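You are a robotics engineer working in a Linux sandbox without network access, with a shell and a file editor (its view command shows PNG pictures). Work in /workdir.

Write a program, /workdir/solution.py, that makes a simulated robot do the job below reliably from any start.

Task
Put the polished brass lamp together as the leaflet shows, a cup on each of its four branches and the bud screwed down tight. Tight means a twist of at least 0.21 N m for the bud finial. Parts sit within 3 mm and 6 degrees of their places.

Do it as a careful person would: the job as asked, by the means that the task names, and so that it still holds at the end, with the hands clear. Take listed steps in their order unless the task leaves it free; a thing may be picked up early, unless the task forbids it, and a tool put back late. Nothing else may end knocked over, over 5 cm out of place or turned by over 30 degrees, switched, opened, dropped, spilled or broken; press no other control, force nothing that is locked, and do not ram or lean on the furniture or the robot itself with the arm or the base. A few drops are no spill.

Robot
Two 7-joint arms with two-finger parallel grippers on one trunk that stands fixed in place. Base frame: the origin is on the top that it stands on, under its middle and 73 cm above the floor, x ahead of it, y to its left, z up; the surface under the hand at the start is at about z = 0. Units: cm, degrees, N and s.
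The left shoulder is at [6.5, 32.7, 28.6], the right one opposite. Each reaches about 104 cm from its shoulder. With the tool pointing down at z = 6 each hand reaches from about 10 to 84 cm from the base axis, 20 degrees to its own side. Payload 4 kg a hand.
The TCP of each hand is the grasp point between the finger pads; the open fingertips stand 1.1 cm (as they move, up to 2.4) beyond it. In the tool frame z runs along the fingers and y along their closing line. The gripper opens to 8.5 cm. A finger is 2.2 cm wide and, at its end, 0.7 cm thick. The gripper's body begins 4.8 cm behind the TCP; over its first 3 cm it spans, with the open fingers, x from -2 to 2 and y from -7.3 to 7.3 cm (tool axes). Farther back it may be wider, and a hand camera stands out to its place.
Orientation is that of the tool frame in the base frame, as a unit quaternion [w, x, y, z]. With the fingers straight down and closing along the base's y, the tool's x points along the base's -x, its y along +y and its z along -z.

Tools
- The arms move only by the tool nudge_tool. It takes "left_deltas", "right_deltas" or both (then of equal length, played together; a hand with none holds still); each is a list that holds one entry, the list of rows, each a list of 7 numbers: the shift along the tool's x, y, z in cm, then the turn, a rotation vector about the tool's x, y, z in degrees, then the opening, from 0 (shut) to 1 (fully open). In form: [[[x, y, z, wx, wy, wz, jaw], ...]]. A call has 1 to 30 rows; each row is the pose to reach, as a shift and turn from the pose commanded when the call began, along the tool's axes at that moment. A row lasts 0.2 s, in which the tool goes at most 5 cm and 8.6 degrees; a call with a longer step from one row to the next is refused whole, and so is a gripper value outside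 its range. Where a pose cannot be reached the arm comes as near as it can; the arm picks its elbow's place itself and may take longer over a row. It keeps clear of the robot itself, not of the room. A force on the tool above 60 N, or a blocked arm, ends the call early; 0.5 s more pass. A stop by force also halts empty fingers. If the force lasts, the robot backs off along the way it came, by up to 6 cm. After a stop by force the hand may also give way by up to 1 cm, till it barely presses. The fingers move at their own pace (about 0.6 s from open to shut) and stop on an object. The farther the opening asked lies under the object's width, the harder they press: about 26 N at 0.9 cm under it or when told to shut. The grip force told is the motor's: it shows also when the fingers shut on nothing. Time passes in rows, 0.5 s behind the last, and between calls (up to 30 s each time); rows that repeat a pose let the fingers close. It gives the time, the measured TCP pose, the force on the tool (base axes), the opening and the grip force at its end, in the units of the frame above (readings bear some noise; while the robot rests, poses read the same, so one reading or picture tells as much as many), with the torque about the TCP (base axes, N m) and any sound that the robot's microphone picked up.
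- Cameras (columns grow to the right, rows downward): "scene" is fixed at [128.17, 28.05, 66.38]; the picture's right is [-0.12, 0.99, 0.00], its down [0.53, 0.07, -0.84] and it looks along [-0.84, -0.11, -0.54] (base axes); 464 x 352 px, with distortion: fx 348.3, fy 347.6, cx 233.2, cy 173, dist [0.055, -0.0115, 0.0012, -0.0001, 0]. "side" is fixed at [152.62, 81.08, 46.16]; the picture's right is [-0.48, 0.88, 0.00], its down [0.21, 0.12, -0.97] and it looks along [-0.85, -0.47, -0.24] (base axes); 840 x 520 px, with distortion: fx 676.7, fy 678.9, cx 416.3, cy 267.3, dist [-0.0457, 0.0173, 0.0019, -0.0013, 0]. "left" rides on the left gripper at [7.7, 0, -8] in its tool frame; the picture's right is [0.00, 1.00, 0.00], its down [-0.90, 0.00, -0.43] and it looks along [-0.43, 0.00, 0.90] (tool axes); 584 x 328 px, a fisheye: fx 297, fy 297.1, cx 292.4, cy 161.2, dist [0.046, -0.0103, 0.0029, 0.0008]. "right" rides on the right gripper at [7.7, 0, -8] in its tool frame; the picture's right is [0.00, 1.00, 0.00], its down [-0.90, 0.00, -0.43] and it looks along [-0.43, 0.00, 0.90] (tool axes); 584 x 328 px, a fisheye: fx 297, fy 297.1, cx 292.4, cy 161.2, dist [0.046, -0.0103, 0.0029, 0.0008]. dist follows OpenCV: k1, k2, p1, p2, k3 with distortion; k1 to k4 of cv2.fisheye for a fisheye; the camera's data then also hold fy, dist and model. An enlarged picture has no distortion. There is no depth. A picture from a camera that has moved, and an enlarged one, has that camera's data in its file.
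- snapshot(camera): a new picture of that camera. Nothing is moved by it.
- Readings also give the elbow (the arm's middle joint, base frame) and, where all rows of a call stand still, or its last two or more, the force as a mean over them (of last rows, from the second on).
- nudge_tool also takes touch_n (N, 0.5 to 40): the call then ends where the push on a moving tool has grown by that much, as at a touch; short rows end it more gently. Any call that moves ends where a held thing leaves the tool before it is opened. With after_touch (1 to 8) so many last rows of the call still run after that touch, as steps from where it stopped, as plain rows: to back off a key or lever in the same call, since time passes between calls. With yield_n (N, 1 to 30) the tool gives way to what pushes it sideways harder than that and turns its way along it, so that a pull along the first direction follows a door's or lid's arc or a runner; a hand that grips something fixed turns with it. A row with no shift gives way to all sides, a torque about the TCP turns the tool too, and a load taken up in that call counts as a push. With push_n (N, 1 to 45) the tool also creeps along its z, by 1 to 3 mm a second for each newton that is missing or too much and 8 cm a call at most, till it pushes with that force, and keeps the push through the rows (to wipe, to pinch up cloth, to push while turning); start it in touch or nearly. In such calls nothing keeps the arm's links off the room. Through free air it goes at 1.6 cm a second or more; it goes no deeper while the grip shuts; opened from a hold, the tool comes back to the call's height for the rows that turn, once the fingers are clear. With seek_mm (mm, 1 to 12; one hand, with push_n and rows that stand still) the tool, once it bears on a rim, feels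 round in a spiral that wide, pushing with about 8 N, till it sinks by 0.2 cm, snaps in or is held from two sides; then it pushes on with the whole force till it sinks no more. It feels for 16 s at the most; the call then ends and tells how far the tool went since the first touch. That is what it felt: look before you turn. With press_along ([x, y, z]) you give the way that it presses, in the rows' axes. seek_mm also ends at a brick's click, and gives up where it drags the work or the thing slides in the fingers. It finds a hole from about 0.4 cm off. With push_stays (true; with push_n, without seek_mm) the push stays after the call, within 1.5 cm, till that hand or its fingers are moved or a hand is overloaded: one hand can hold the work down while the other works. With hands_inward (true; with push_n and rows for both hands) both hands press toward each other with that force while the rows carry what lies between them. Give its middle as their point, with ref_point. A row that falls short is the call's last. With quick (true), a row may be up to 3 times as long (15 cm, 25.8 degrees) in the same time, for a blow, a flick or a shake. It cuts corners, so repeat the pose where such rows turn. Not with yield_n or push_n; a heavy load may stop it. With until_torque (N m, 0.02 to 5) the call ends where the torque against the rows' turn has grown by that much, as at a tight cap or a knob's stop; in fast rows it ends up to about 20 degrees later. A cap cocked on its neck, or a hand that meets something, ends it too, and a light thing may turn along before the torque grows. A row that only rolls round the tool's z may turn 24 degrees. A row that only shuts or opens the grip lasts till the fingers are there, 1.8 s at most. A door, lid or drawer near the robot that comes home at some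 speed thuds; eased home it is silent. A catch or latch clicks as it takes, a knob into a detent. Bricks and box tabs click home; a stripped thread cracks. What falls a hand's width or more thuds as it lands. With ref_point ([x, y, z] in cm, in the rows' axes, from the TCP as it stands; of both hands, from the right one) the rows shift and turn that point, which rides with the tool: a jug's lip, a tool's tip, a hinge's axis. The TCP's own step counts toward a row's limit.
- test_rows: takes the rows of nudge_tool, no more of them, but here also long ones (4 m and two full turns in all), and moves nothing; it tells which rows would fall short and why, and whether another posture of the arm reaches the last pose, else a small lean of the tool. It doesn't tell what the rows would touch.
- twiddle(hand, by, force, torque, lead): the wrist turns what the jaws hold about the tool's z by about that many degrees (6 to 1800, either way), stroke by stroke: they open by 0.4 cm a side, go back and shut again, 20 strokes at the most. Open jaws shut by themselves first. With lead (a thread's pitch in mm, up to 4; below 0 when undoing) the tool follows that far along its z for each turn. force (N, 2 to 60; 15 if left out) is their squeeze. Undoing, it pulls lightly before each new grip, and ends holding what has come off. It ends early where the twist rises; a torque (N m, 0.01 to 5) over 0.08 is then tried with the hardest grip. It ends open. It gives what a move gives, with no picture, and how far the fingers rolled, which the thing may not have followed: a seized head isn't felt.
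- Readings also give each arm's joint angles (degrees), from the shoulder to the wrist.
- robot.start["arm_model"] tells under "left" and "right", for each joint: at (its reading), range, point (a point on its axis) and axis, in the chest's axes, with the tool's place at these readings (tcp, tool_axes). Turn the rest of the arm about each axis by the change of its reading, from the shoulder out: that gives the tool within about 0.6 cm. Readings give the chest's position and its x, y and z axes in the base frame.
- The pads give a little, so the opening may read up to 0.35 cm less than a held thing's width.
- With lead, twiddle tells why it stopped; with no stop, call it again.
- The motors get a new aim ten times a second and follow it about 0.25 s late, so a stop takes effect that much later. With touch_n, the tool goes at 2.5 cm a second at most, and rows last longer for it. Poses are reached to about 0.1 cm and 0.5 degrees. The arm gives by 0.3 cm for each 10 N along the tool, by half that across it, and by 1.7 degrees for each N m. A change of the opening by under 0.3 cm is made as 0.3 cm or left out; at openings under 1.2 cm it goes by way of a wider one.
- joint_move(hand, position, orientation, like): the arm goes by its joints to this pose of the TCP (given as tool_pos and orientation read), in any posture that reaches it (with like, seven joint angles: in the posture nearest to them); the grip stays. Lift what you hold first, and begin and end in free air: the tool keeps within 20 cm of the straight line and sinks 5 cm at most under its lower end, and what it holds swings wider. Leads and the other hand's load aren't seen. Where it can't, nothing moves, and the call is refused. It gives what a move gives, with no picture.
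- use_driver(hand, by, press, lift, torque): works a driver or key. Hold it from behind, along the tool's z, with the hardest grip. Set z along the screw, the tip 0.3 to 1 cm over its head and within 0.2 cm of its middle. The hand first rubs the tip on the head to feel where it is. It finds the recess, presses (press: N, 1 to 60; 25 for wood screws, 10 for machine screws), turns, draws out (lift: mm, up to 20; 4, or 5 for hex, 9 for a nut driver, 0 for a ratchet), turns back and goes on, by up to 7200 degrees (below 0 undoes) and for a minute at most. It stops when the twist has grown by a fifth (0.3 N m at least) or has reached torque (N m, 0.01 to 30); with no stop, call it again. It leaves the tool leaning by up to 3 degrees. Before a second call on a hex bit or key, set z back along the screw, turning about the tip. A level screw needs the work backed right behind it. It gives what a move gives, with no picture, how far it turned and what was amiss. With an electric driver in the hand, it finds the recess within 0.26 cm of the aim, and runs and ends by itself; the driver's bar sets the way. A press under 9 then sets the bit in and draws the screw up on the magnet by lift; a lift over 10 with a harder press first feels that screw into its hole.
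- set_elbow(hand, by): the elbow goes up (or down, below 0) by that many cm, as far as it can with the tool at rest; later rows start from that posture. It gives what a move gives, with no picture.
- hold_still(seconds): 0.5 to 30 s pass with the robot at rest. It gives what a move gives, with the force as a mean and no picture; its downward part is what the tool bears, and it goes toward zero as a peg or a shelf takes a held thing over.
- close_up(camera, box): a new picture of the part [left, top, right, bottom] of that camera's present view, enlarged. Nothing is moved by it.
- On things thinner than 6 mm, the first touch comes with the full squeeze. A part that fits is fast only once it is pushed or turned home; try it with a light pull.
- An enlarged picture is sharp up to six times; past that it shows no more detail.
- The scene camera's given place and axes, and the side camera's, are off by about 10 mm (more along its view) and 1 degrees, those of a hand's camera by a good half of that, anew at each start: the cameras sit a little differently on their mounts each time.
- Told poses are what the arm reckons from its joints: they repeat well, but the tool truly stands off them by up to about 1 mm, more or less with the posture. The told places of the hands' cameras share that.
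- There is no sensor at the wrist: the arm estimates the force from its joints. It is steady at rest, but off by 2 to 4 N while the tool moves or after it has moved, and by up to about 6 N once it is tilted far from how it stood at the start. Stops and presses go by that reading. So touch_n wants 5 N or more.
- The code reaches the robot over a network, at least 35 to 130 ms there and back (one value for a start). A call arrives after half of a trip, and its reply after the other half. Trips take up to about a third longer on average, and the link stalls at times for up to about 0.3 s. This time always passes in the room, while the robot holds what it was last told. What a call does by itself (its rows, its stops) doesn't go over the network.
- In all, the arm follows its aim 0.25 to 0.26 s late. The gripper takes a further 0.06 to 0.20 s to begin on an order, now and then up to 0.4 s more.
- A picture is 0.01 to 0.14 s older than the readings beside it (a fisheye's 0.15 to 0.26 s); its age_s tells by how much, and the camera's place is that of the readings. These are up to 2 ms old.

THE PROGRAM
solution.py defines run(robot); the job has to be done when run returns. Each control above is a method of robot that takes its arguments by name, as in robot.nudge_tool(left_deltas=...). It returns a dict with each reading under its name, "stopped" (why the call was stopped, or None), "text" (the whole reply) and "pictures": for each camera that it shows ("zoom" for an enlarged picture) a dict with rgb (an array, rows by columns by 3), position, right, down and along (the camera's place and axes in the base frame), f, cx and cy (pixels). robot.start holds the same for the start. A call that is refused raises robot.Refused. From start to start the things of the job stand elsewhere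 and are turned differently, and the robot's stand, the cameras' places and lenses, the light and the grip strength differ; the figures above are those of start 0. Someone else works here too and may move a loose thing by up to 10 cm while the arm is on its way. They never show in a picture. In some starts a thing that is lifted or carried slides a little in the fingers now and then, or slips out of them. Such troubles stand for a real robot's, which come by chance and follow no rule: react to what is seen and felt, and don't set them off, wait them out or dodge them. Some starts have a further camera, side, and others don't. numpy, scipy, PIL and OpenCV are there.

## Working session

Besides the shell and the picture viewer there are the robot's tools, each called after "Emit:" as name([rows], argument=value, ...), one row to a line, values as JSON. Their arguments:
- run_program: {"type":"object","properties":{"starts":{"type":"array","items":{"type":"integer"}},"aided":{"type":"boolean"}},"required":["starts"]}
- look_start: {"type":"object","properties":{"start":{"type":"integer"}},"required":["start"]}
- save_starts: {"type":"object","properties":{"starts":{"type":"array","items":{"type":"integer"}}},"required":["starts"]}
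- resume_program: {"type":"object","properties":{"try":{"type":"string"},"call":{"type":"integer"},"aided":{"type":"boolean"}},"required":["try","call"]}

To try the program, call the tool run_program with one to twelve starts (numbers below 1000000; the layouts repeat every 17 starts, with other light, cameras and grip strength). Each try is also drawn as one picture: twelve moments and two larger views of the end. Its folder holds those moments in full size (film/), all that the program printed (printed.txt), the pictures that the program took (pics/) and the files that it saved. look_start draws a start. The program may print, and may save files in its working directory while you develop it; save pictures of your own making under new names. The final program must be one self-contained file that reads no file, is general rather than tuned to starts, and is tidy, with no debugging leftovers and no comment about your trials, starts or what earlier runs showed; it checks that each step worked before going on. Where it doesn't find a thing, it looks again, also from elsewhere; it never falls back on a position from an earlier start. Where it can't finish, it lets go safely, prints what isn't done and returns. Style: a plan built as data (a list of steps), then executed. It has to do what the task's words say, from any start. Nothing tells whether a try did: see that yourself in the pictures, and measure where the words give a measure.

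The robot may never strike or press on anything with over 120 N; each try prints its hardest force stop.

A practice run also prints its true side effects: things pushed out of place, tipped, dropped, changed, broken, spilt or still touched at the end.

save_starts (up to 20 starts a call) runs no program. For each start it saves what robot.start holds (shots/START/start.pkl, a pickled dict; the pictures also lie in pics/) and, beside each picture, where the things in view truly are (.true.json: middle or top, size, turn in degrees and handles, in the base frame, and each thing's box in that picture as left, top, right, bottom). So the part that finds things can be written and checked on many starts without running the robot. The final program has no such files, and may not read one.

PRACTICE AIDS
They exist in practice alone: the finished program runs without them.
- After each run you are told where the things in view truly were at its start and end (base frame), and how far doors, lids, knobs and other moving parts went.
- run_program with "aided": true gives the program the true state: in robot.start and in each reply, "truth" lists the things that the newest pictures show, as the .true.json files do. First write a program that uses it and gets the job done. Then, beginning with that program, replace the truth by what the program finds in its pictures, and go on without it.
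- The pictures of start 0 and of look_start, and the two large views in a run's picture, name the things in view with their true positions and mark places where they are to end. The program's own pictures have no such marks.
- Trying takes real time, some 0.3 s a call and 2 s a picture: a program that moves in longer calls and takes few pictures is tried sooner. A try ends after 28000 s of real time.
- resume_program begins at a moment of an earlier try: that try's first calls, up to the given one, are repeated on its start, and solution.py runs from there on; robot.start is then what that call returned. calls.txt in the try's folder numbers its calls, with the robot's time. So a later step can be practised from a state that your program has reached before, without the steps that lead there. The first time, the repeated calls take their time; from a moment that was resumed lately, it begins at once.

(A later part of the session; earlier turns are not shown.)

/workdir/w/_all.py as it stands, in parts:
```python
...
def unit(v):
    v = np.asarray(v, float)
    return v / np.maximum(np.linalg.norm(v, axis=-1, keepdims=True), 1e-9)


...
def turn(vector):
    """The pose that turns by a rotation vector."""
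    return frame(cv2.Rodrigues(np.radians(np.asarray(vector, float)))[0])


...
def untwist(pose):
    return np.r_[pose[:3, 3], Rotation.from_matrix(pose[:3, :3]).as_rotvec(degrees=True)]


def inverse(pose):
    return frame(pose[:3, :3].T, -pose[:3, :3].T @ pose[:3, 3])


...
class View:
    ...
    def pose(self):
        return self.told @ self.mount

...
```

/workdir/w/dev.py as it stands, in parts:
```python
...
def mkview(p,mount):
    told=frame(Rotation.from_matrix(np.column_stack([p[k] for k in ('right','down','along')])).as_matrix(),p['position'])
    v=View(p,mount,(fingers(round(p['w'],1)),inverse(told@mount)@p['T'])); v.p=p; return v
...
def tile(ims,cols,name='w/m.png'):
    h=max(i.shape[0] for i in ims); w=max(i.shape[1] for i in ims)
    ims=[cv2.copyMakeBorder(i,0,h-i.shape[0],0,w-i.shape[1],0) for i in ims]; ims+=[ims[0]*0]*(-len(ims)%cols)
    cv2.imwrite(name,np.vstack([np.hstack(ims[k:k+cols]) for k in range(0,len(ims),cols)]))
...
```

Emit:
run_program(starts=[13,10,14], aided=true)

```text
start 13: the program ran to its end; ended at 110 s after 117 calls; force stops 0; side effects: none; picture: runs/009_start13/film.png
truly, at the start (base frame, cm): lamp foot middle [37.2, 5.5, 10.1], turned -126.0 degrees; stout lamp stem middle [34.1, 33.0, 2.8], turned -59.0 degrees; branch hub middle [39.5, 28.0, 1.9], turned 43.0 degrees; slim lamp stem middle [43.9, 22.6, 3.3], turned -35.0 degrees; crown dish middle [45.0, 47.9, 2.0], turned -163.0 degrees; lamp branch middle [-11.5, -6.6, 0.7], turned 38.0 degrees; lamp branch middle [2.7, -22.0, 1.1], turned 28.0 degrees; lamp branch middle [25.6, -4.5, 1.2], turned 179.0 degrees; lamp branch middle [12.7, 2.6, 1.2], turned 28.0 degrees; wick cup middle [47.8, 33.0, 2.2], turned 43.0 degrees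; wick cup middle [53.7, 38.4, 2.2], turned 43.0 degrees; wick cup middle [50.2, 24.0, 2.2], turned -135.0 degrees; wick cup middle [61.1, 24.8, 1.7], turned -11.0 degrees; bud finial middle [38.3, 39.1, 2.0], turned 123.0 degrees; lamp parts board middle [46.4, 33.7, 0.4], turned 43.0 degrees; brass lamp leaflet middle [29.5, 56.6, 13.3], turned 45.0 degrees
truly, at the end (base frame, cm): lamp foot middle [37.2, 5.5, 10.1], turned -126.0 degrees; stout lamp stem middle [34.1, 33.0, 2.8], turned -59.0 degrees; branch hub middle [39.5, 28.0, 1.9], turned 43.0 degrees; slim lamp stem middle [43.9, 22.6, 3.3], turned -35.0 degrees; crown dish middle [45.0, 47.9, 2.0], turned -163.0 degrees; lamp branch middle [-11.5, -6.6, 0.7], turned 38.0 degrees; lamp branch middle [2.7, -22.0, 1.1], turned 28.0 degrees; lamp branch middle [25.6, -4.5, 1.2], turned 179.0 degrees; lamp branch middle [12.7, 2.6, 1.2], turned 28.0 degrees; wick cup middle [47.8, 33.0, 2.2], turned 43.0 degrees; wick cup middle [53.7, 38.4, 2.2], turned 43.0 degrees; wick cup middle [50.2, 24.0, 2.2], turned -135.0 degrees; wick cup middle [61.1, 24.8, 1.7], turned -11.0 degrees; bud finial middle [38.3, 39.1, 2.0], turned 123.0 degrees; brass lamp leaflet middle [29.5, 56.6, 13.3], turned 45.0 degrees
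7.99] err [-0.01 -0.04  0.01] [-0.25 -0.07  0.04] q [ 27.3   9.9  -0.6  82.1   0.1  88.2 -47.9] like [ 28.  10.  -0.  82.   0.  88. -48.] 93.9 
[0, 0, 0] [39.99, -14.98, 38.0] [0.002, 0.985, -0.174, -0.001] [ 47.22 -17.49  46.02] [-0.4063, 0.1446, -0.9022] [-0.3421, -0.9397, 0.0034] [-1.7, 1.1, -1.2] 94.9
[0.05, 0, 0] [39.99, -14.98, 37.99] [0.002, 0.985, -0.174, -0.001] [ 47.22 -17.49  46.02] [-0.4065, 0.1445, -0.9022] [-0.3422, -0.9397, 0.0036] [-1.7, 1.2, -1.1] 96.1
[0.05, 0, 0] [40.1, -15.04, 37.99] [0.002, 0.985, -0.174, -0.001] [ 47.37 -17.56  45.99] [-0.4068, 0.1446, -0.902] [-0.3422, -0.9396, 0.0038] [-1.0, -0.2, -1.0] 97.2
[0.05, 0, 0] [40.09, -15.04, 37.99] [0.002, 0.985, -0.174, -0.001] [ 47.36 -17.56  45.99] [-0.4067, 0.1446, -0.9021] [-0.3421, -0.9396, 0.0036] [-0.9, -0.1, -1.2] 98.3
[0.05, 0, 0] [40.09, -15.04, 37.99] [0.002, 0.985, -0.174, -0.001] [ 47.36 -17.56  45.99] [-0.4067, 0.1445, -0.9021] [-0.3421, -0.9396, 0.0037] [-0.9, -0.4, -1.1] 99.5
[-0.2, 0, 0] [39.99, -14.96, 37.99] [0.002, 0.985, -0.174, -0.001] [ 47.22 -17.5   46.  ] [-0.4064, 0.1446, -0.9022] [-0.3417, -0.9398, 0.0033] [-0.7, -0.2, -0.1] 100.6
[0, 0.1, 0] [39.92, -15.12, 37.98] [0.001, 0.985, -0.174, -0.001] [ 47.15 -17.64  46.  ] [-0.4063, 0.1447, -0.9022] [-0.3421, -0.9397, 0.0033] [-1.6, 0.5, 0.0] 101.7
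[0, 0.1, 0] [39.96, -15.21, 37.96] [0.002, 0.985, -0.174, -0.001] [ 47.18 -17.77  46.  ] [-0.4066, 0.1449, -0.9021] [-0.3423, -0.9396, 0.0033] [-0.9, 0.7, -0.5] 102.9
[0, -0.2, 0] [40.01, -14.99, 37.99] [0.002, 0.985, -0.174, -0.001] [ 47.21 -17.54  46.02] [-0.4068, 0.1445, -0.902] [-0.342, -0.9397, 0.0037] [-1.9, -1.6, 0.2] 104.0
[0, 0, 3] [40.01, -14.99, 35.0] [0.002, 0.985, -0.174, -0.001] [ 47.22 -17.51  43.  ] [-0.4069, 0.1446, -0.9019] [-0.3419, -0.9398, 0.0036] [0.2, 0.8, -0.7] 105.2
[0, 0, -3] [39.97, -14.99, 38.0] [0.001, 0.985, -0.174, -0.001] [ 47.2  -17.53  46.02] [-0.4059, 0.1447, -0.9024] [-0.342, -0.9398, 0.0031] [0.4, 1.8, -0.9] 106.3
[3, 0, 0] [42.81, -16.06, 37.96] [0.001, 0.985, -0.174, -0.002] [ 50.03 -18.6   45.96] [-0.4072, 0.145, -0.9017] [-0.3424, -0.9396, 0.0036] [-1.1, -0.1, 0.2] 107.4
[-3, 0, 0] [40.0, -15.02, 38.03] [0.001, 0.985, -0.174, 0.0] [ 47.23 -17.54  46.05] [-0.406, 0.1446, -0.9023] [-0.3421, -0.9397, 0.0034] [0.6, -2.3, -0.8] 108.6
[0, 0, 0] [40.03, -15.02, 38.02] [0.002, 0.985, -0.174, -0.001] [ 47.25 -17.54  46.03] [-0.4067, 0.1446, -0.902] [-0.3421, -0.9397, 0.0037] [0.5, -2.2, -0.7] 109.7
t1 1798481981.8790288 134.89576172828674

start 10: the program ran to its end; ended at 104 s after 117 calls; force stops 0; side effects: none; picture: runs/009_start10/film.png
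truly, at the start (base frame, cm): lamp foot middle [32.1, -17.6, 10.1], turned 108.0 degrees; stout lamp stem middle [40.0, -36.0, 2.8], turned -90.0 degrees; branch hub middle [31.0, -36.0, 1.9], turned -90.0 degrees; slim lamp stem middle [40.3, -42.2, 3.3], turned 77.0 degrees; crown dish middle [42.7, -56.4, 2.0], turned -99.0 degrees; lamp branch middle [15.5, 21.4, 0.9], turned 82.0 degrees; lamp branch middle [18.3, 15.5, 1.2], turned -83.0 degrees; lamp branch middle [26.7, 8.6, 3.3], turned -172.0 degrees; lamp branch middle [27.6, 2.4, 3.3], turned -172.0 degrees; wick cup middle [29.0, -45.5, 2.2], turned -90.0 degrees; wick cup middle [29.0, -53.5, 2.2], turned -90.0 degrees; wick cup middle [14.0, -34.3, 1.7], turned -149.0 degrees; wick cup middle [22.5, -45.9, 2.2], turned 60.0 degrees; bud finial middle [41.3, -47.7, 2.0], turned -57.0 degrees; lamp parts board middle [30.5, -45.0, 0.4], turned -90.0 degrees; brass lamp leaflet middle [59.6, -45.5, 13.3], turned -88.0 degrees
truly, at the end (base frame, cm): lamp foot middle [32.1, -17.6, 10.1], turned 108.0 degrees; stout lamp stem middle [40.0, -36.0, 2.8], turned -90.0 degrees; branch hub middle [31.0, -36.0, 1.9], turned -90.0 degrees; slim lamp stem middle [40.3, -42.2, 3.3], turned 77.0 degrees; crown dish middle [42.7, -56.4, 2.0], turned -99.0 degrees; lamp branch middle [15.5, 21.4, 0.9], turned 82.0 degrees; lamp branch middle [18.3, 15.5, 1.2], turned -83.0 degrees; lamp branch middle [26.7, 8.6, 3.3], turned -172.0 degrees; lamp branch middle [27.6, 2.4, 3.3], turned -172.0 degrees; wick cup middle [29.0, -45.5, 2.2], turned -90.0 degrees; wick cup middle [29.0, -53.5, 2.2], turned -90.0 degrees; wick cup middle [14.0, -34.3, 1.7], turned -149.0 degrees; wick cup middle [22.5, -45.9, 2.2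], turned 60.0 degrees; bud finial middle [41.3, -47.7, 2.0], turned -57.0 degrees
 like [119.  -5.   0.  99.   2.  85. 110.] 86.8 
refused [ 40. -15.  38.] [array([ 27.897,   9.662,  -0.   ,  82.386,   0.   ,  87.952, -47.897])] Refused('it found no way there; nothing moved')
[0, 0, 0] [-6.75, -7.89, 37.34] [0.019, -0.419, 0.908, 0.011] [-12.   -13.97  45.02] [0.3038, 0.3579, -0.8829] [-0.7599, 0.6501, 0.0021] [-1.2, -0.3, 0.8] 88.3
[0.05, 0, 0] [-6.84, -7.97, 37.32] [0.019, -0.419, 0.908, 0.011] [-12.09 -14.04  45.03] [0.3037, 0.3583, -0.8828] [-0.7601, 0.6498, 0.0023] [-1.0, -0.6, 0.9] 89.5
[0.05, 0, 0] [-6.83, -7.97, 37.33] [0.019, -0.419, 0.908, 0.011] [-12.09 -14.03  45.03] [0.3037, 0.3582, -0.8828] [-0.76, 0.6499, 0.0023] [-1.0, -0.6, 0.9] 90.7
[0.05, 0, 0] [-6.91, -8.03, 37.32] [0.019, -0.419, 0.908, 0.011] [-12.18 -14.09  45.  ] [0.3039, 0.3581, -0.8828] [-0.7598, 0.6502, 0.0021] [-1.2, -1.1, 0.8] 91.9
[0.05, 0, 0] [-6.91, -8.03, 37.32] [0.019, -0.419, 0.908, 0.011] [-12.18 -14.08  45.  ] [0.3039, 0.3581, -0.8828] [-0.7598, 0.6503, 0.0022] [-1.2, -1.2, 0.8] 93.1
[-0.2, 0, 0] [-6.76, -7.89, 37.32] [0.019, -0.419, 0.908, 0.011] [-12.03 -13.94  45.02] [0.3039, 0.3581, -0.8829] [-0.7598, 0.6502, 0.0022] [-2.2, -1.0, -0.3] 94.3
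[0, 0.1, 0] [-6.79, -7.83, 37.32] [0.019, -0.419, 0.908, 0.011] [-12.1  -13.88  44.99] [0.3036, 0.3578, -0.8831] [-0.7599, 0.6501, 0.0022] [-2.2, -1.4, -0.7] 95.5
[0, 0.1, 0] [-6.96, -7.81, 37.28] [0.019, -0.419, 0.908, 0.011] [-12.23 -13.85  45.01] [0.3037, 0.3578, -0.8831] [-0.7598, 0.6501, 0.002] [-1.6, -1.1, -1.0] 96.7
[0, -0.2, 0] [-6.76, -7.89, 37.3] [0.019, -0.419, 0.908, 0.011] [-12.03 -13.97  45.  ] [0.3037, 0.358, -0.883] [-0.7598, 0.6502, 0.0024] [-1.6, -0.9, -0.9] 97.9
[0, 0, 3] [-6.68, -7.81, 34.34] [0.019, -0.418, 0.908, 0.009] [-11.97 -13.84  42.03] [0.3059, 0.3548, -0.8835] [-0.7596, 0.6504, -0.0018] [-1.4, -0.3, -0.4] 99.1
[0, 0, -3] [-6.77, -7.91, 37.36] [0.019, -0.418, 0.908, 0.009] [-12.07 -13.92  45.05] [0.3054, 0.3551, -0.8835] [-0.7595, 0.6505, -0.0011] [-0.3, 0.6, 1.3] 100.3
[3, 0, 0] [-8.7, -10.21, 37.28] [0.02, -0.419, 0.908, 0.009] [-13.96 -16.22  44.95] [0.3059, 0.3552, -0.8834] [-0.7598, 0.6502, -0.0016] [0.1, -0.6, -0.2] 101.5
[-3, 0, 0] [-6.7, -7.9, 37.3] [0.019, -0.418, 0.908, 0.009] [-12.03 -13.92  45.01] [0.3057, 0.3543, -0.8838] [-0.7596, 0.6504, -0.002] [-1.6, 1.1, 1.2] 102.7
[0, 0, 0] [-6.72, -7.93, 37.31] [0.019, -0.419, 0.908, 0.009] [-12.04 -13.95  45.02] [0.3056, 0.3549, -0.8835] [-0.7597, 0.6504, -0.0015] [-1.6, 1.1, 1.2] 103.9
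t1 1798481992.2854502 145.06448936462402

start 14: the program ran to its end; ended at 102 s after 117 calls; force stops 0; side effects: none; picture: runs/009_start14/film.png
truly, at the start (base frame, cm): lamp foot middle [25.1, 12.6, 10.1], turned 17.0 degrees; stout lamp stem middle [34.5, 37.0, 2.8], turned 27.0 degrees; branch hub middle [38.6, 28.9, 1.9], turned 27.0 degrees; slim lamp stem middle [42.9, 23.9, 3.3], turned 106.0 degrees; crown dish middle [49.3, 43.3, 2.0], turned 27.0 degrees; lamp branch middle [-0.9, -15.7, 2.2], turned 71.0 degrees; lamp branch middle [19.2, -12.8, 1.2], turned -8.0 degrees; lamp branch middle [3.2, -20.4, 2.1], turned -116.0 degrees; lamp branch middle [20.4, -8.6, 1.5], turned 20.0 degrees; wick cup middle [46.5, 32.0, 2.2], turned 130.0 degrees; wick cup middle [55.1, 35.1, 2.2], turned 27.0 degrees; wick cup middle [49.0, 25.0, 2.2], turned -160.0 degrees; wick cup middle [59.0, 25.4, 2.2], turned -146.0 degrees; bud finial middle [42.3, 40.4, 2.0], turned 46.0 degrees; brass lamp leaflet middle [28.3, 56.4, 13.3], turned 47.0 degrees; lamp parts board middle [46.9, 32.6, 0.4], turned 27.0 degrees
truly, at the end (base frame, cm): lamp foot middle [25.1, 12.6, 10.1], turned 17.0 degrees; stout lamp stem middle [34.5, 37.0, 2.8], turned 27.0 degrees; branch hub middle [38.6, 28.9, 1.9], turned 27.0 degrees; slim lamp stem middle [42.9, 23.9, 3.3], turned 106.0 degrees; crown dish middle [49.3, 43.3, 2.0], turned 27.0 degrees; lamp branch middle [-0.9, -15.7, 2.2], turned 71.0 degrees; lamp branch middle [19.2, -12.8, 1.2], turned -8.0 degrees; lamp branch middle [3.2, -20.4, 2.1], turned -116.0 degrees; lamp branch middle [20.4, -8.6, 1.5], turned 20.0 degrees; wick cup middle [46.5, 32.0, 2.2], turned 130.0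 degrees; wick cup middle [55.1, 35.1, 2.2], turned 27.0 degrees; wick cup middle [49.0, 25.0, 2.2], turned -160.0 degrees; wick cup middle [59.0, 25.4, 2.2], turned -146.0 degrees; bud finial middle [42.3, 40.4, 2.0], turned 46.0 degrees; brass lamp leaflet middle [28.3, 56.4, 13.3], turned 47.0 degrees
t jump [ 40.03 -14.98  38.03] err [ 0.02 -0.03 -0.03] [ 0.11 -0.02 -0.08] q [ 29.3   9.6   2.   82.4  -0.4  87.9 -47.2] like [ 28.  10.  -0.  82.   0.  88. -48.] 87.8 
[0, 0, 0] [40.02, -14.97, 38.03] [-0.001, 0.985, -0.173, 0.0] [ 47.18 -17.53  46.06] [-0.4015, 0.1483, -0.9037] [-0.3419, -0.9398, -0.0022] [0.2, 1.8, 1.1] 88.8
[0.05, 0, 0] [40.02, -14.97, 38.03] [-0.001, 0.985, -0.173, 0.0] [ 47.18 -17.53  46.06] [-0.4015, 0.1483, -0.9038] [-0.3419, -0.9398, -0.0022] [0.2, 1.7, 1.0] 89.8
[0.05, 0, 0] [40.05, -15.07, 38.03] [-0.001, 0.985, -0.173, 0.0] [ 47.21 -17.61  46.06] [-0.4015, 0.1484, -0.9038] [-0.3418, -0.9397, -0.0024] [-0.3, 1.3, 1.4] 90.8
[0.05, 0, 0] [40.16, -15.04, 38.01] [-0.001, 0.985, -0.173, 0.0] [ 47.3  -17.59  46.04] [-0.4023, 0.1481, -0.9034] [-0.3419, -0.9397, -0.0018] [-0.3, 0.9, 0.3] 91.8
[0.05, 0, 0] [40.15, -15.04, 38.02] [-0.001, 0.985, -0.173, 0.0] [ 47.3  -17.59  46.05] [-0.4022, 0.1482, -0.9035] [-0.3419, -0.9397, -0.0019] [-0.3, 0.8, 0.3] 92.8
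[-0.2, 0, 0] [40.01, -14.97, 38.01] [-0.001, 0.985, -0.173, 0.001] [ 47.17 -17.53  46.06] [-0.4014, 0.1485, -0.9038] [-0.3418, -0.9398, -0.0026] [0.6, -0.4, -0.8] 93.8
[0, 0.1, 0] [39.91, -15.1, 38.01] [-0.001, 0.985, -0.173, 0.001] [ 47.11 -17.63  46.06] [-0.4017, 0.1483, -0.9037] [-0.3419, -0.9397, -0.0022] [1.3, 0.9, -0.9] 94.8
[0, 0.1, 0] [39.97, -15.19, 38.01] [-0.001, 0.985, -0.173, 0.0] [ 47.13 -17.76  46.05] [-0.4019, 0.1483, -0.9036] [-0.3419, -0.9397, -0.0022] [1.1, 1.1, 0.1] 95.8
[0, -0.2, 0] [40.02, -14.95, 38.02] [-0.001, 0.985, -0.173, 0.0] [ 47.18 -17.52  46.06] [-0.4022, 0.1483, -0.9034] [-0.3418, -0.9398, -0.0021] [0.7, 0.5, 0.8] 96.8
[0, 0, 3] [39.94, -14.98, 34.97] [-0.001, 0.985, -0.173, 0.0] [ 47.12 -17.53  43.  ] [-0.402, 0.1483, -0.9036] [-0.3419, -0.9397, -0.0022] [1.8, 0.4, 0.6] 97.8
[0, 0, -3] [40.0, -15.07, 37.99] [-0.001, 0.985, -0.173, 0.001] [ 47.11 -17.64  46.02] [-0.4012, 0.1486, -0.9039] [-0.3418, -0.9398, -0.0028] [0.5, 0.7, -1.4] 98.7
[3, 0, 0] [42.82, -16.09, 38.03] [-0.001, 0.985, -0.173, 0.0] [ 49.99 -18.64  46.06] [-0.4026, 0.1484, -0.9033] [-0.3425, -0.9396, -0.0018] [0.0, 1.1, 1.0] 99.7
[-3, 0, 0] [40.02, -14.99, 38.02] [-0.001, 0.985, -0.173, 0.001] [ 47.14 -17.55  46.06] [-0.4007, 0.1486, -0.904] [-0.3419, -0.9398, -0.003] [1.8, 1.8, -0.9] 100.8
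[0, 0, 0] [40.03, -14.99, 38.0] [-0.001, 0.985, -0.173, 0.0] [ 47.17 -17.56  46.03] [-0.4018, 0.1484, -0.9036] [-0.3418, -0.9398, -0.0023] [1.9, 1.9, -0.9] 101.8
t1 1798481985.5996873 138.84134149551392
```

```bash
cd /workdir; cut -c1-200 runs/009_start10/printed.txt | head -42; cat > w/t9.py <<'E'
exec(open('/workdir/w/dev.py').read())
L=pickle.load(open('runs/009_start13/log.pkl','rb'))+pickle.load(open('runs/009_start10/log.pkl','rb'))
ims=[cv2.resize(p['rgb'][:,:,::-1],(400,400*p['rgb'].shape[0]//p['rgb'].shape[1])) for p in L if p['tag']=='post']
tile(ims,4)
E
python w/t9.py
```

```text
t0 1798481847.2209618
right at [ 36.59 -55.7   42.04] err [ 0.06 -0.   -0.04] [-0.   -0.11 -0.  ] q [ -18.4    9.1   22.9   76.2   -3.6   95.3 -139.3] F [-1.3, -0.9, 1.5] w 8.52 
left at [54.2  -2.72 39.66] err [0.07 0.07 2.34] [ 0.34 -0.23  0.  ] q [ 36.3  49.9  -0.9  11.9   0.6 118.  143.5] F [1.9, -0.4, -1.2] w 8.52 
clock: 1.6
left_tool_pos: [54.27, -2.79, 28.34]
left_orientation: [0.0, 0.0, 1.0, 0.0]
left_wrist_force: [0.2, -0.1, -0.1]
left_wrist_torque: [-0.01, 0.04, 0.01]
left_grip_width: 8.52
left_grasp_force: 0.1
left_joint angles: [33.0, 43.4, -8.9, 46.9, 6.1, 90.0, 140.4]
left_elbow: [30.51, 17.71, 59.2]
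right_tool_pos: [36.59, -55.7, 42.04]
right_orientation: [0.001, 0.001, 1.0, 0.0]
right_wrist_force: [-1.3, -0.9, 1.5]
right_wrist_torque: [0.12, -0.15, 0.01]
right_grip_width: 8.52
right_grasp_force: 0.1
right_joint angles: [-18.4, 9.1, 22.9, 76.2, -3.6, 95.3, -139.3]
right_elbow: [12.4, -35.69, 70.1]
right joints allow a turn about the tool's z of: [40.0, -320.0]
chest position: [-0.0, 0.01, 28.57]
chest axes: [[1.0, 0.0, 0.0], [0.0, 1.0, 0.0], [0.0, 0.0, 1.0]]
right jump [ 22.02 -58.02  44.96] err [ 0.03 -0.01  0.04] [ 0.19 -0.13  0.21] q [-54.   -1.7   3.7  82.   -0.1  99.9 -12.6] like [-57.  -2.   0.  82.   0. 100. -13.] 10.5 
left jump [49.98 28.42 44.08] err [-0.04 -0.02 -0.03] [ 0.08  0.04 -0.01] q [ 11.1  -5.5  -0.3  96.7   9.6  56.3 -13.8] like [ 12.  -5.  -0.  97.  10.  56. -14.] 19.2 
left jump [26.96 32.04 45.09] err [-0.04 -0.04 -0.01] [ 0.03  0.23 -0.23] q [  4.5 -26.2   0.1 100.9   1.4  88.   -4.4] like [  5. -26.  -0. 101.   1.  88.  -5.] 23.2 
left jump [21.4  13.9  47.93] err [-0.07  0.1  -0.03] [ 0.   -0.22  0.  ] q [ 43.8  -4.7  -1.   79.6  -4.9 109.6 -46.3] like [ 45.  -5.  -0.  80.  -5. 109. -47.] 27.7 
left jump [16.77 12.09 33.53] err [ 0.03 -0.01 -0.02] [ 0.2   0.23 -0.12] q [ 36.2  -7.8   1.3 112.6 -20.7  83.4 -66.9] like [ 35.  -8.  -0. 113. -21.  83. -66.] 31.6 
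left jump [ 0.01 11.42 34.95] err [-0.01  0.01 -0.01] [ 0.   -0.21  0.  ] q [138.1 -19.2  19.  113.3   9.7  79.1 148.9] like [142. -19.  21. 113.  10.  80. 147.] 43.5 
left jump [-6.77  7.92 37.33] err [ 0.01  0.01 -0.  ] [ 0.03 -0.03  0.04] q [118.3  -5.   -0.7  99.2   2.1  85.  110.3] like [119.  -5.   0.  99.   2.  85. 110.] 46.5 
left jump [21.99 57.97 44.95] err [-0.03  0.    0.05] [-0.07  0.09 -0.05] q [-49.9  -2.1   7.4  82.4   0.2  99.6 -12.8] like [-57.  -2.   0.  82.   0. 100. -13.] 55.7 
right jump [ 49.99 -28.39  44.05] err [-0.05 -0.01  0.  ] [-0.22 -0.07  0.08] q [  6.6  -5.3  -4.5  96.5   9.3  56.3 -13.6] like [ 12.  -5.  -0.  97.  10.  56. -14.] 59.4 
right jump [ 26.93 -32.01  45.1 ] err [-0.06  0.01 -0.03] [-0.03  0.12  0.23] q [  4.4 -26.    0.1 100.7   1.4  88.2  -4.4] like [  5. -26.  -0. 101.   1.  88.  -5.] 63.4 
right jump [ 21.49 -13.96  47.9 ] err [ 0.02 -0.04 -0.01] [0.   0.25 0.  ] q [ 42.5  -4.9  -2.2  79.8  -4.7 109.4 -46.2] like [ 45.  -5.  -0.  80.  -5. 109. -47.] 68.0 
right jump [ 16.72 -12.11  33.48] err [0.02 0.06 0.04] [ 0.02 -0.21  0.11] q [ 34.8  -7.8   0.5 112.9 -21.2  83.3 -66.1] like [ 35.  -8.  -0. 113. -21.  83. -66.] 71.8 
right jump [  0.03 -11.43  35.  ] err [-0.01 -0.03 -0.06] [ 0.   -0.05  0.  ] q [137.2 -19.1  18.6 113.2   9.4  79.2 149.4] like [142. -19.  21. 113.  10.  80. 147.] 83.7 
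right jump [-6.77 -7.88 37.33] err [-0.03  0.01 -0.  ] [-0.24 -0.13 -0.03] q [117.7  -5.1  -1.3  99.2   2.2  84.9 110.2] like [119.  -5.   0.  99.   2.  85. 110.] 86.8 
refused [ 40. -15.  38.] [array([ 27.897,   9.662,  -0.   ,  82.386,   0.   ,  87.952, -47.897])] Refused('it found no way there; nothing moved')
[0, 0, 0] [-6.75, -7.89, 37.34] [0.019, -0.419, 0.908, 0.011] [-12.   -13.97  45.02] [0.3038, 0.3579, -0.8829] [-0.7599, 0.6501, 0.0021] [-1.2, -0.3, 0.8] 88.3
[0.05, 0, 0] [-6.84, -7.97, 37.32] [0.019, -0.419, 0.908, 0.011] [-12.09 -14.04  45.03] [0.3037, 0.3583, -0.8828] [-0.7601, 0.6498, 0.0023] [-1.0, -0.6, 0.9] 89.5
[0.05, 0, 0] [-6.83, -7.97, 37.33] [0.019, -0.419, 0.908, 0.011] [-12.09 -14.03  45.03] [0.3037, 0.3582, -0.8828] [-0.76, 0.6499, 0.0023] [-1.0, -0.6, 0.9] 90.7
[0.05, 0, 0] [-6.91, -8.03, 37.32] [0.019, -0.419, 0.908, 0.011] [-12.18 -14.09  45.  ] [0.3039, 0.3581, -0.8828] [-0.7598, 0.6502, 0.0021] [-1.2, -1.1, 0.8] 91.9
```

View /workdir/w/m.png

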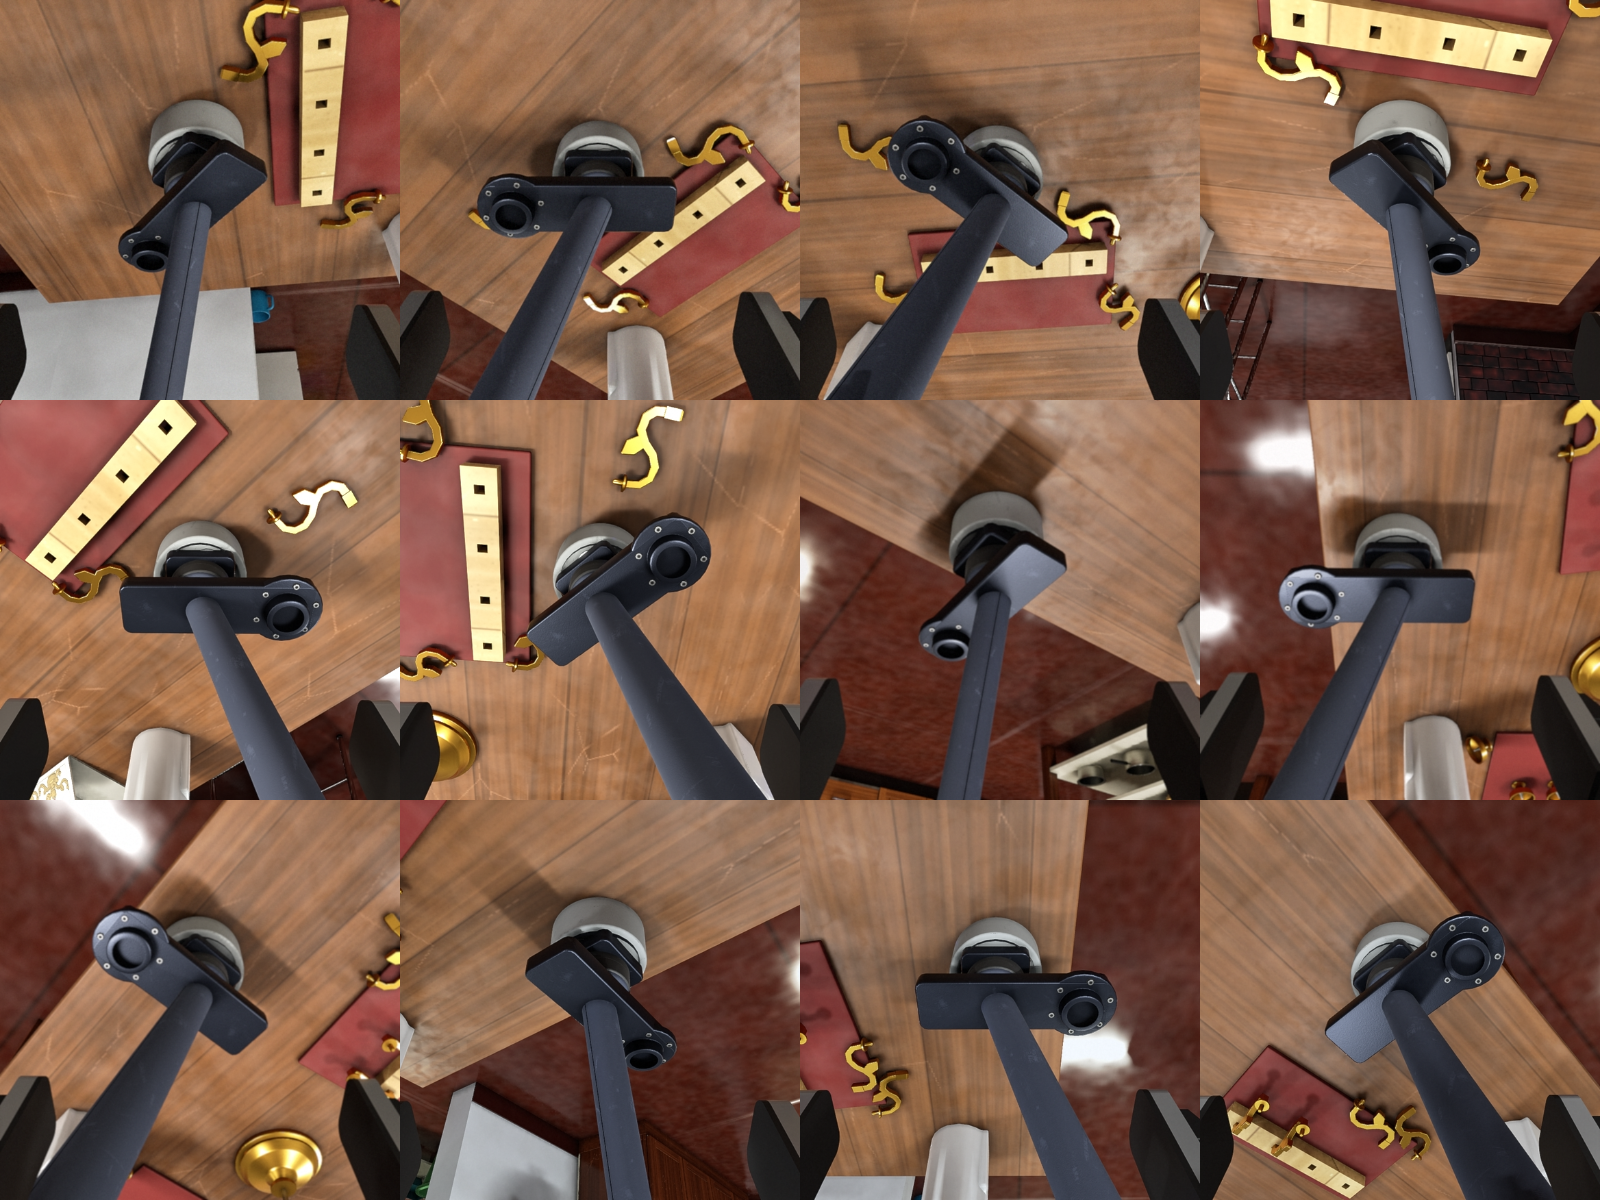

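```bash
cd /workdir; cat > w/t9.py <<'E'
exec(open('/workdir/w/dev.py').read())
L=pickle.load(open('runs/009_start13/log.pkl','rb'))
V=[mkview(p,np.eye(4)) for p in L if p['tag']=='post']
def ray(k,u,v):
    s=V[k].size[0]/400; return V[k].pose[:3,3],unit(V[k].pose[:3,:3]@np.r_[(np.array([u,v])*s-V[k].centre)/V[k].f,1])
def tri(obs):
    A_=np.zeros((3,3)); b=np.zeros(3)
    for o in obs:
        p,d=ray(*o); M=np.eye(3)-np.outer(d,d); A_+=M; b+=M@p
    return np.linalg.solve(A_,b)
print('boss',tri([(1,111,214),(4,291,217),(2,121,158),(5,274,161),(0,152,256),(3,247,259)]))
print('pole foot',tri([(1,194,208),(4,204,208),(0,192,210),(3,204,212)]))
print('front left corner',tri([(1,275,180),(4,120,232),(2,268,235),(5,158,267)]))
for k,u,v in ((1,97,399),(4,290,399),(0,162,399),(3,233,399)):
    p,d=ray(k,u,v); print(p-d*p[1]/d[1])
for k,u,v in ((1,78,205),(1,275,205),(1,275,178),(1,275,233),(1,110,175),(1,110,240),(4,323,205),(4,120,205)):
    p,d=ray(k,u,v); print('plate',p+d*(11.3-p[2])/d[2])
for k,u,v in ((1,153,165),(1,247,165),(4,155,160),(4,243,160)):
    p,d=ray(k,u,v); print('drum',p+d*(3-p[2])/d[2])
ims=[cv2.resize(p['rgb'][:,:,::-1],(530,530*p['rgb'].shape[0]//p['rgb'].shape[1])) for s in (13,10) for p in [p for p in pickle.load(open(f'runs/009_start{s}/log.pkl','rb')) if p['tag']=='wide'][:9] if p['position'][2]>50]
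tile(ims,3)
E
python w/t9.py
```

```text
boss [-8.19   0.114 12.382]
pole foot [-0.567  0.161 11.178]
front left corner [ 7.145  2.438 11.649]
[-5.525  0.    29.995]
[-4.841  0.    30.077]
[-4.869  0.    26.727]
[-4.017  0.    27.012]
plate [-11.484   0.18   11.3  ]
plate [ 6.935  0.184 11.3  ]
plate [ 6.642  3.067 11.3  ]
plate [ 7.267 -3.087 11.3  ]
plate [-8.105  3.363 11.3  ]
plate [-9.008 -3.947 11.3  ]
plate [-11.562  -0.234  11.3  ]
plate [ 7.466 -0.216 11.3  ]
drum [-5.347  0.132  3.   ]
drum [5.148 0.14  3.   ]
drum [ 4.957 -0.83   3.   ]
drum [-4.809 -0.834  3.   ]
```

View /workdir/w/m.png

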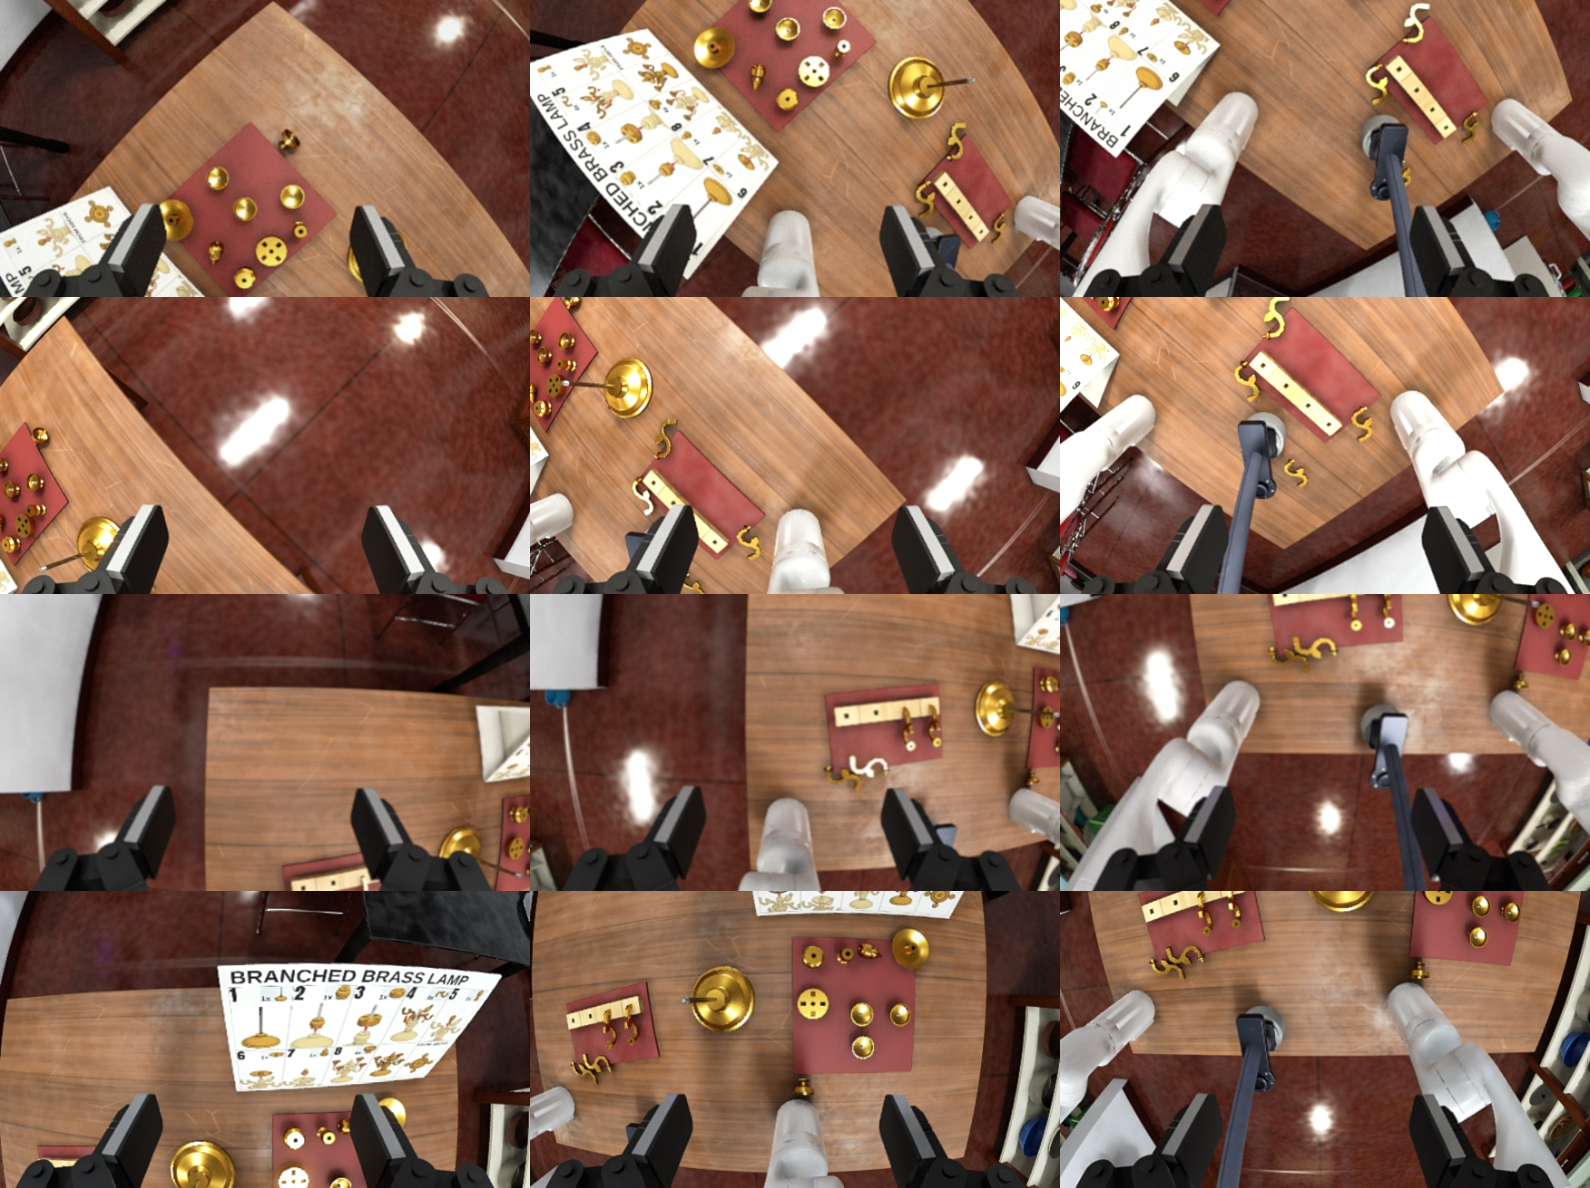

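```bash
cd /workdir; cat > w/t9.py <<'E'
exec(open('/workdir/w/dev.py').read())
L=pickle.load(open('runs/009_start13/log.pkl','rb'))+pickle.load(open('runs/009_start10/log.pkl','rb'))
for p in L[:9]: print(p['tag'],p['rgb'].shape,p['f'],p['cx'],p['cy'],[k for k in p])
for s in ('left','right'):
    xs=np.array([untwist(turn([0,0,-90])@turn([0,25.5,0])@inverse(p['T'])@mkview(p,np.eye(4)).told) for p in L if p['side']==s and p['tag']=='post']); print(xs.mean(0),xs.std(0))
    print(np.mean([(inverse(p['T'])@mkview(p,np.eye(4)).told) for p in L if p['side']==s and p['tag']=='post'],0))
L=pickle.load(open('runs/008_start8/log.pkl','rb'))+pickle.load(open('runs/004_start5/log.pkl','rb'))
print({p['rgb'].shape for p in L})
L=pickle.load(open('runs/009_start10/log.pkl','rb')); S=[p for p in L if p['tag']=='station']
tile([cv2.resize(p['rgb'][:,:,::-1],None,fx=.66,fy=.66) for p in S[24:40]],4)
E
python w/t9.py
```

```text
station (584, 584, 3) 452.8 630.5 440.0 ['position', 'right', 'down', 'along', 'f', 'cx', 'cy', 'age_s', 'rgb', 'tag', 'side', 'T', 'q', 'w']
station (584, 584, 3) 604.1 425.9 449.5 ['position', 'right', 'down', 'along', 'f', 'cx', 'cy', 'age_s', 'rgb', 'tag', 'side', 'T', 'q', 'w']
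station (584, 584, 3) 604.6 159.7 449.4 ['position', 'right', 'down', 'along', 'f', 'cx', 'cy', 'age_s', 'rgb', 'tag', 'side', 'T', 'q', 'w']
station (584, 584, 3) 454.4 -45.9 440.1 ['position', 'right', 'down', 'along', 'f', 'cx', 'cy', 'age_s', 'rgb', 'tag', 'side', 'T', 'q', 'w']
station (584, 584, 3) 447.7 630.0 131.1 ['position', 'right', 'down', 'along', 'f', 'cx', 'cy', 'age_s', 'rgb', 'tag', 'side', 'T', 'q', 'w']
station (584, 584, 3) 599.3 426.1 120.4 ['position', 'right', 'down', 'along', 'f', 'cx', 'cy', 'age_s', 'rgb', 'tag', 'side', 'T', 'q', 'w']
station (584, 584, 3) 599.9 159.6 120.6 ['position', 'right', 'down', 'along', 'f', 'cx', 'cy', 'age_s', 'rgb', 'tag', 'side', 'T', 'q', 'w']
station (584, 584, 3) 449.2 -45.2 131.0 ['position', 'right', 'down', 'along', 'f', 'cx', 'cy', 'age_s', 'rgb', 'tag', 'side', 'T', 'q', 'w']
foot (584, 584, 3) 771.6 -199.8 -79.0 ['position', 'right', 'down', 'along', 'f', 'cx', 'cy', 'age_s', 'rgb', 'tag', 'side', 'T', 'q', 'w']
[  0.021  -3.535 -10.499  -0.007  -0.033   0.067] [0.014 0.011 0.018 0.061 0.075 0.037]
[[-0.001 -0.903 -0.431  7.711]
 [ 1.    -0.001 -0.001  0.021]
 [ 0.    -0.431  0.903 -7.955]
 [ 0.     0.     0.     1.   ]]
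[  0.027  -3.442 -10.514   0.055  -0.026   0.024] [0.05  0.032 0.027 0.064 0.064 0.038]
[[-0.001 -0.903 -0.43   7.633]
 [ 1.    -0.    -0.     0.027]
 [ 0.    -0.43   0.903 -8.008]
 [ 0.     0.     0.     1.   ]]
{(328, 584, 3), (584, 584, 3)}
```

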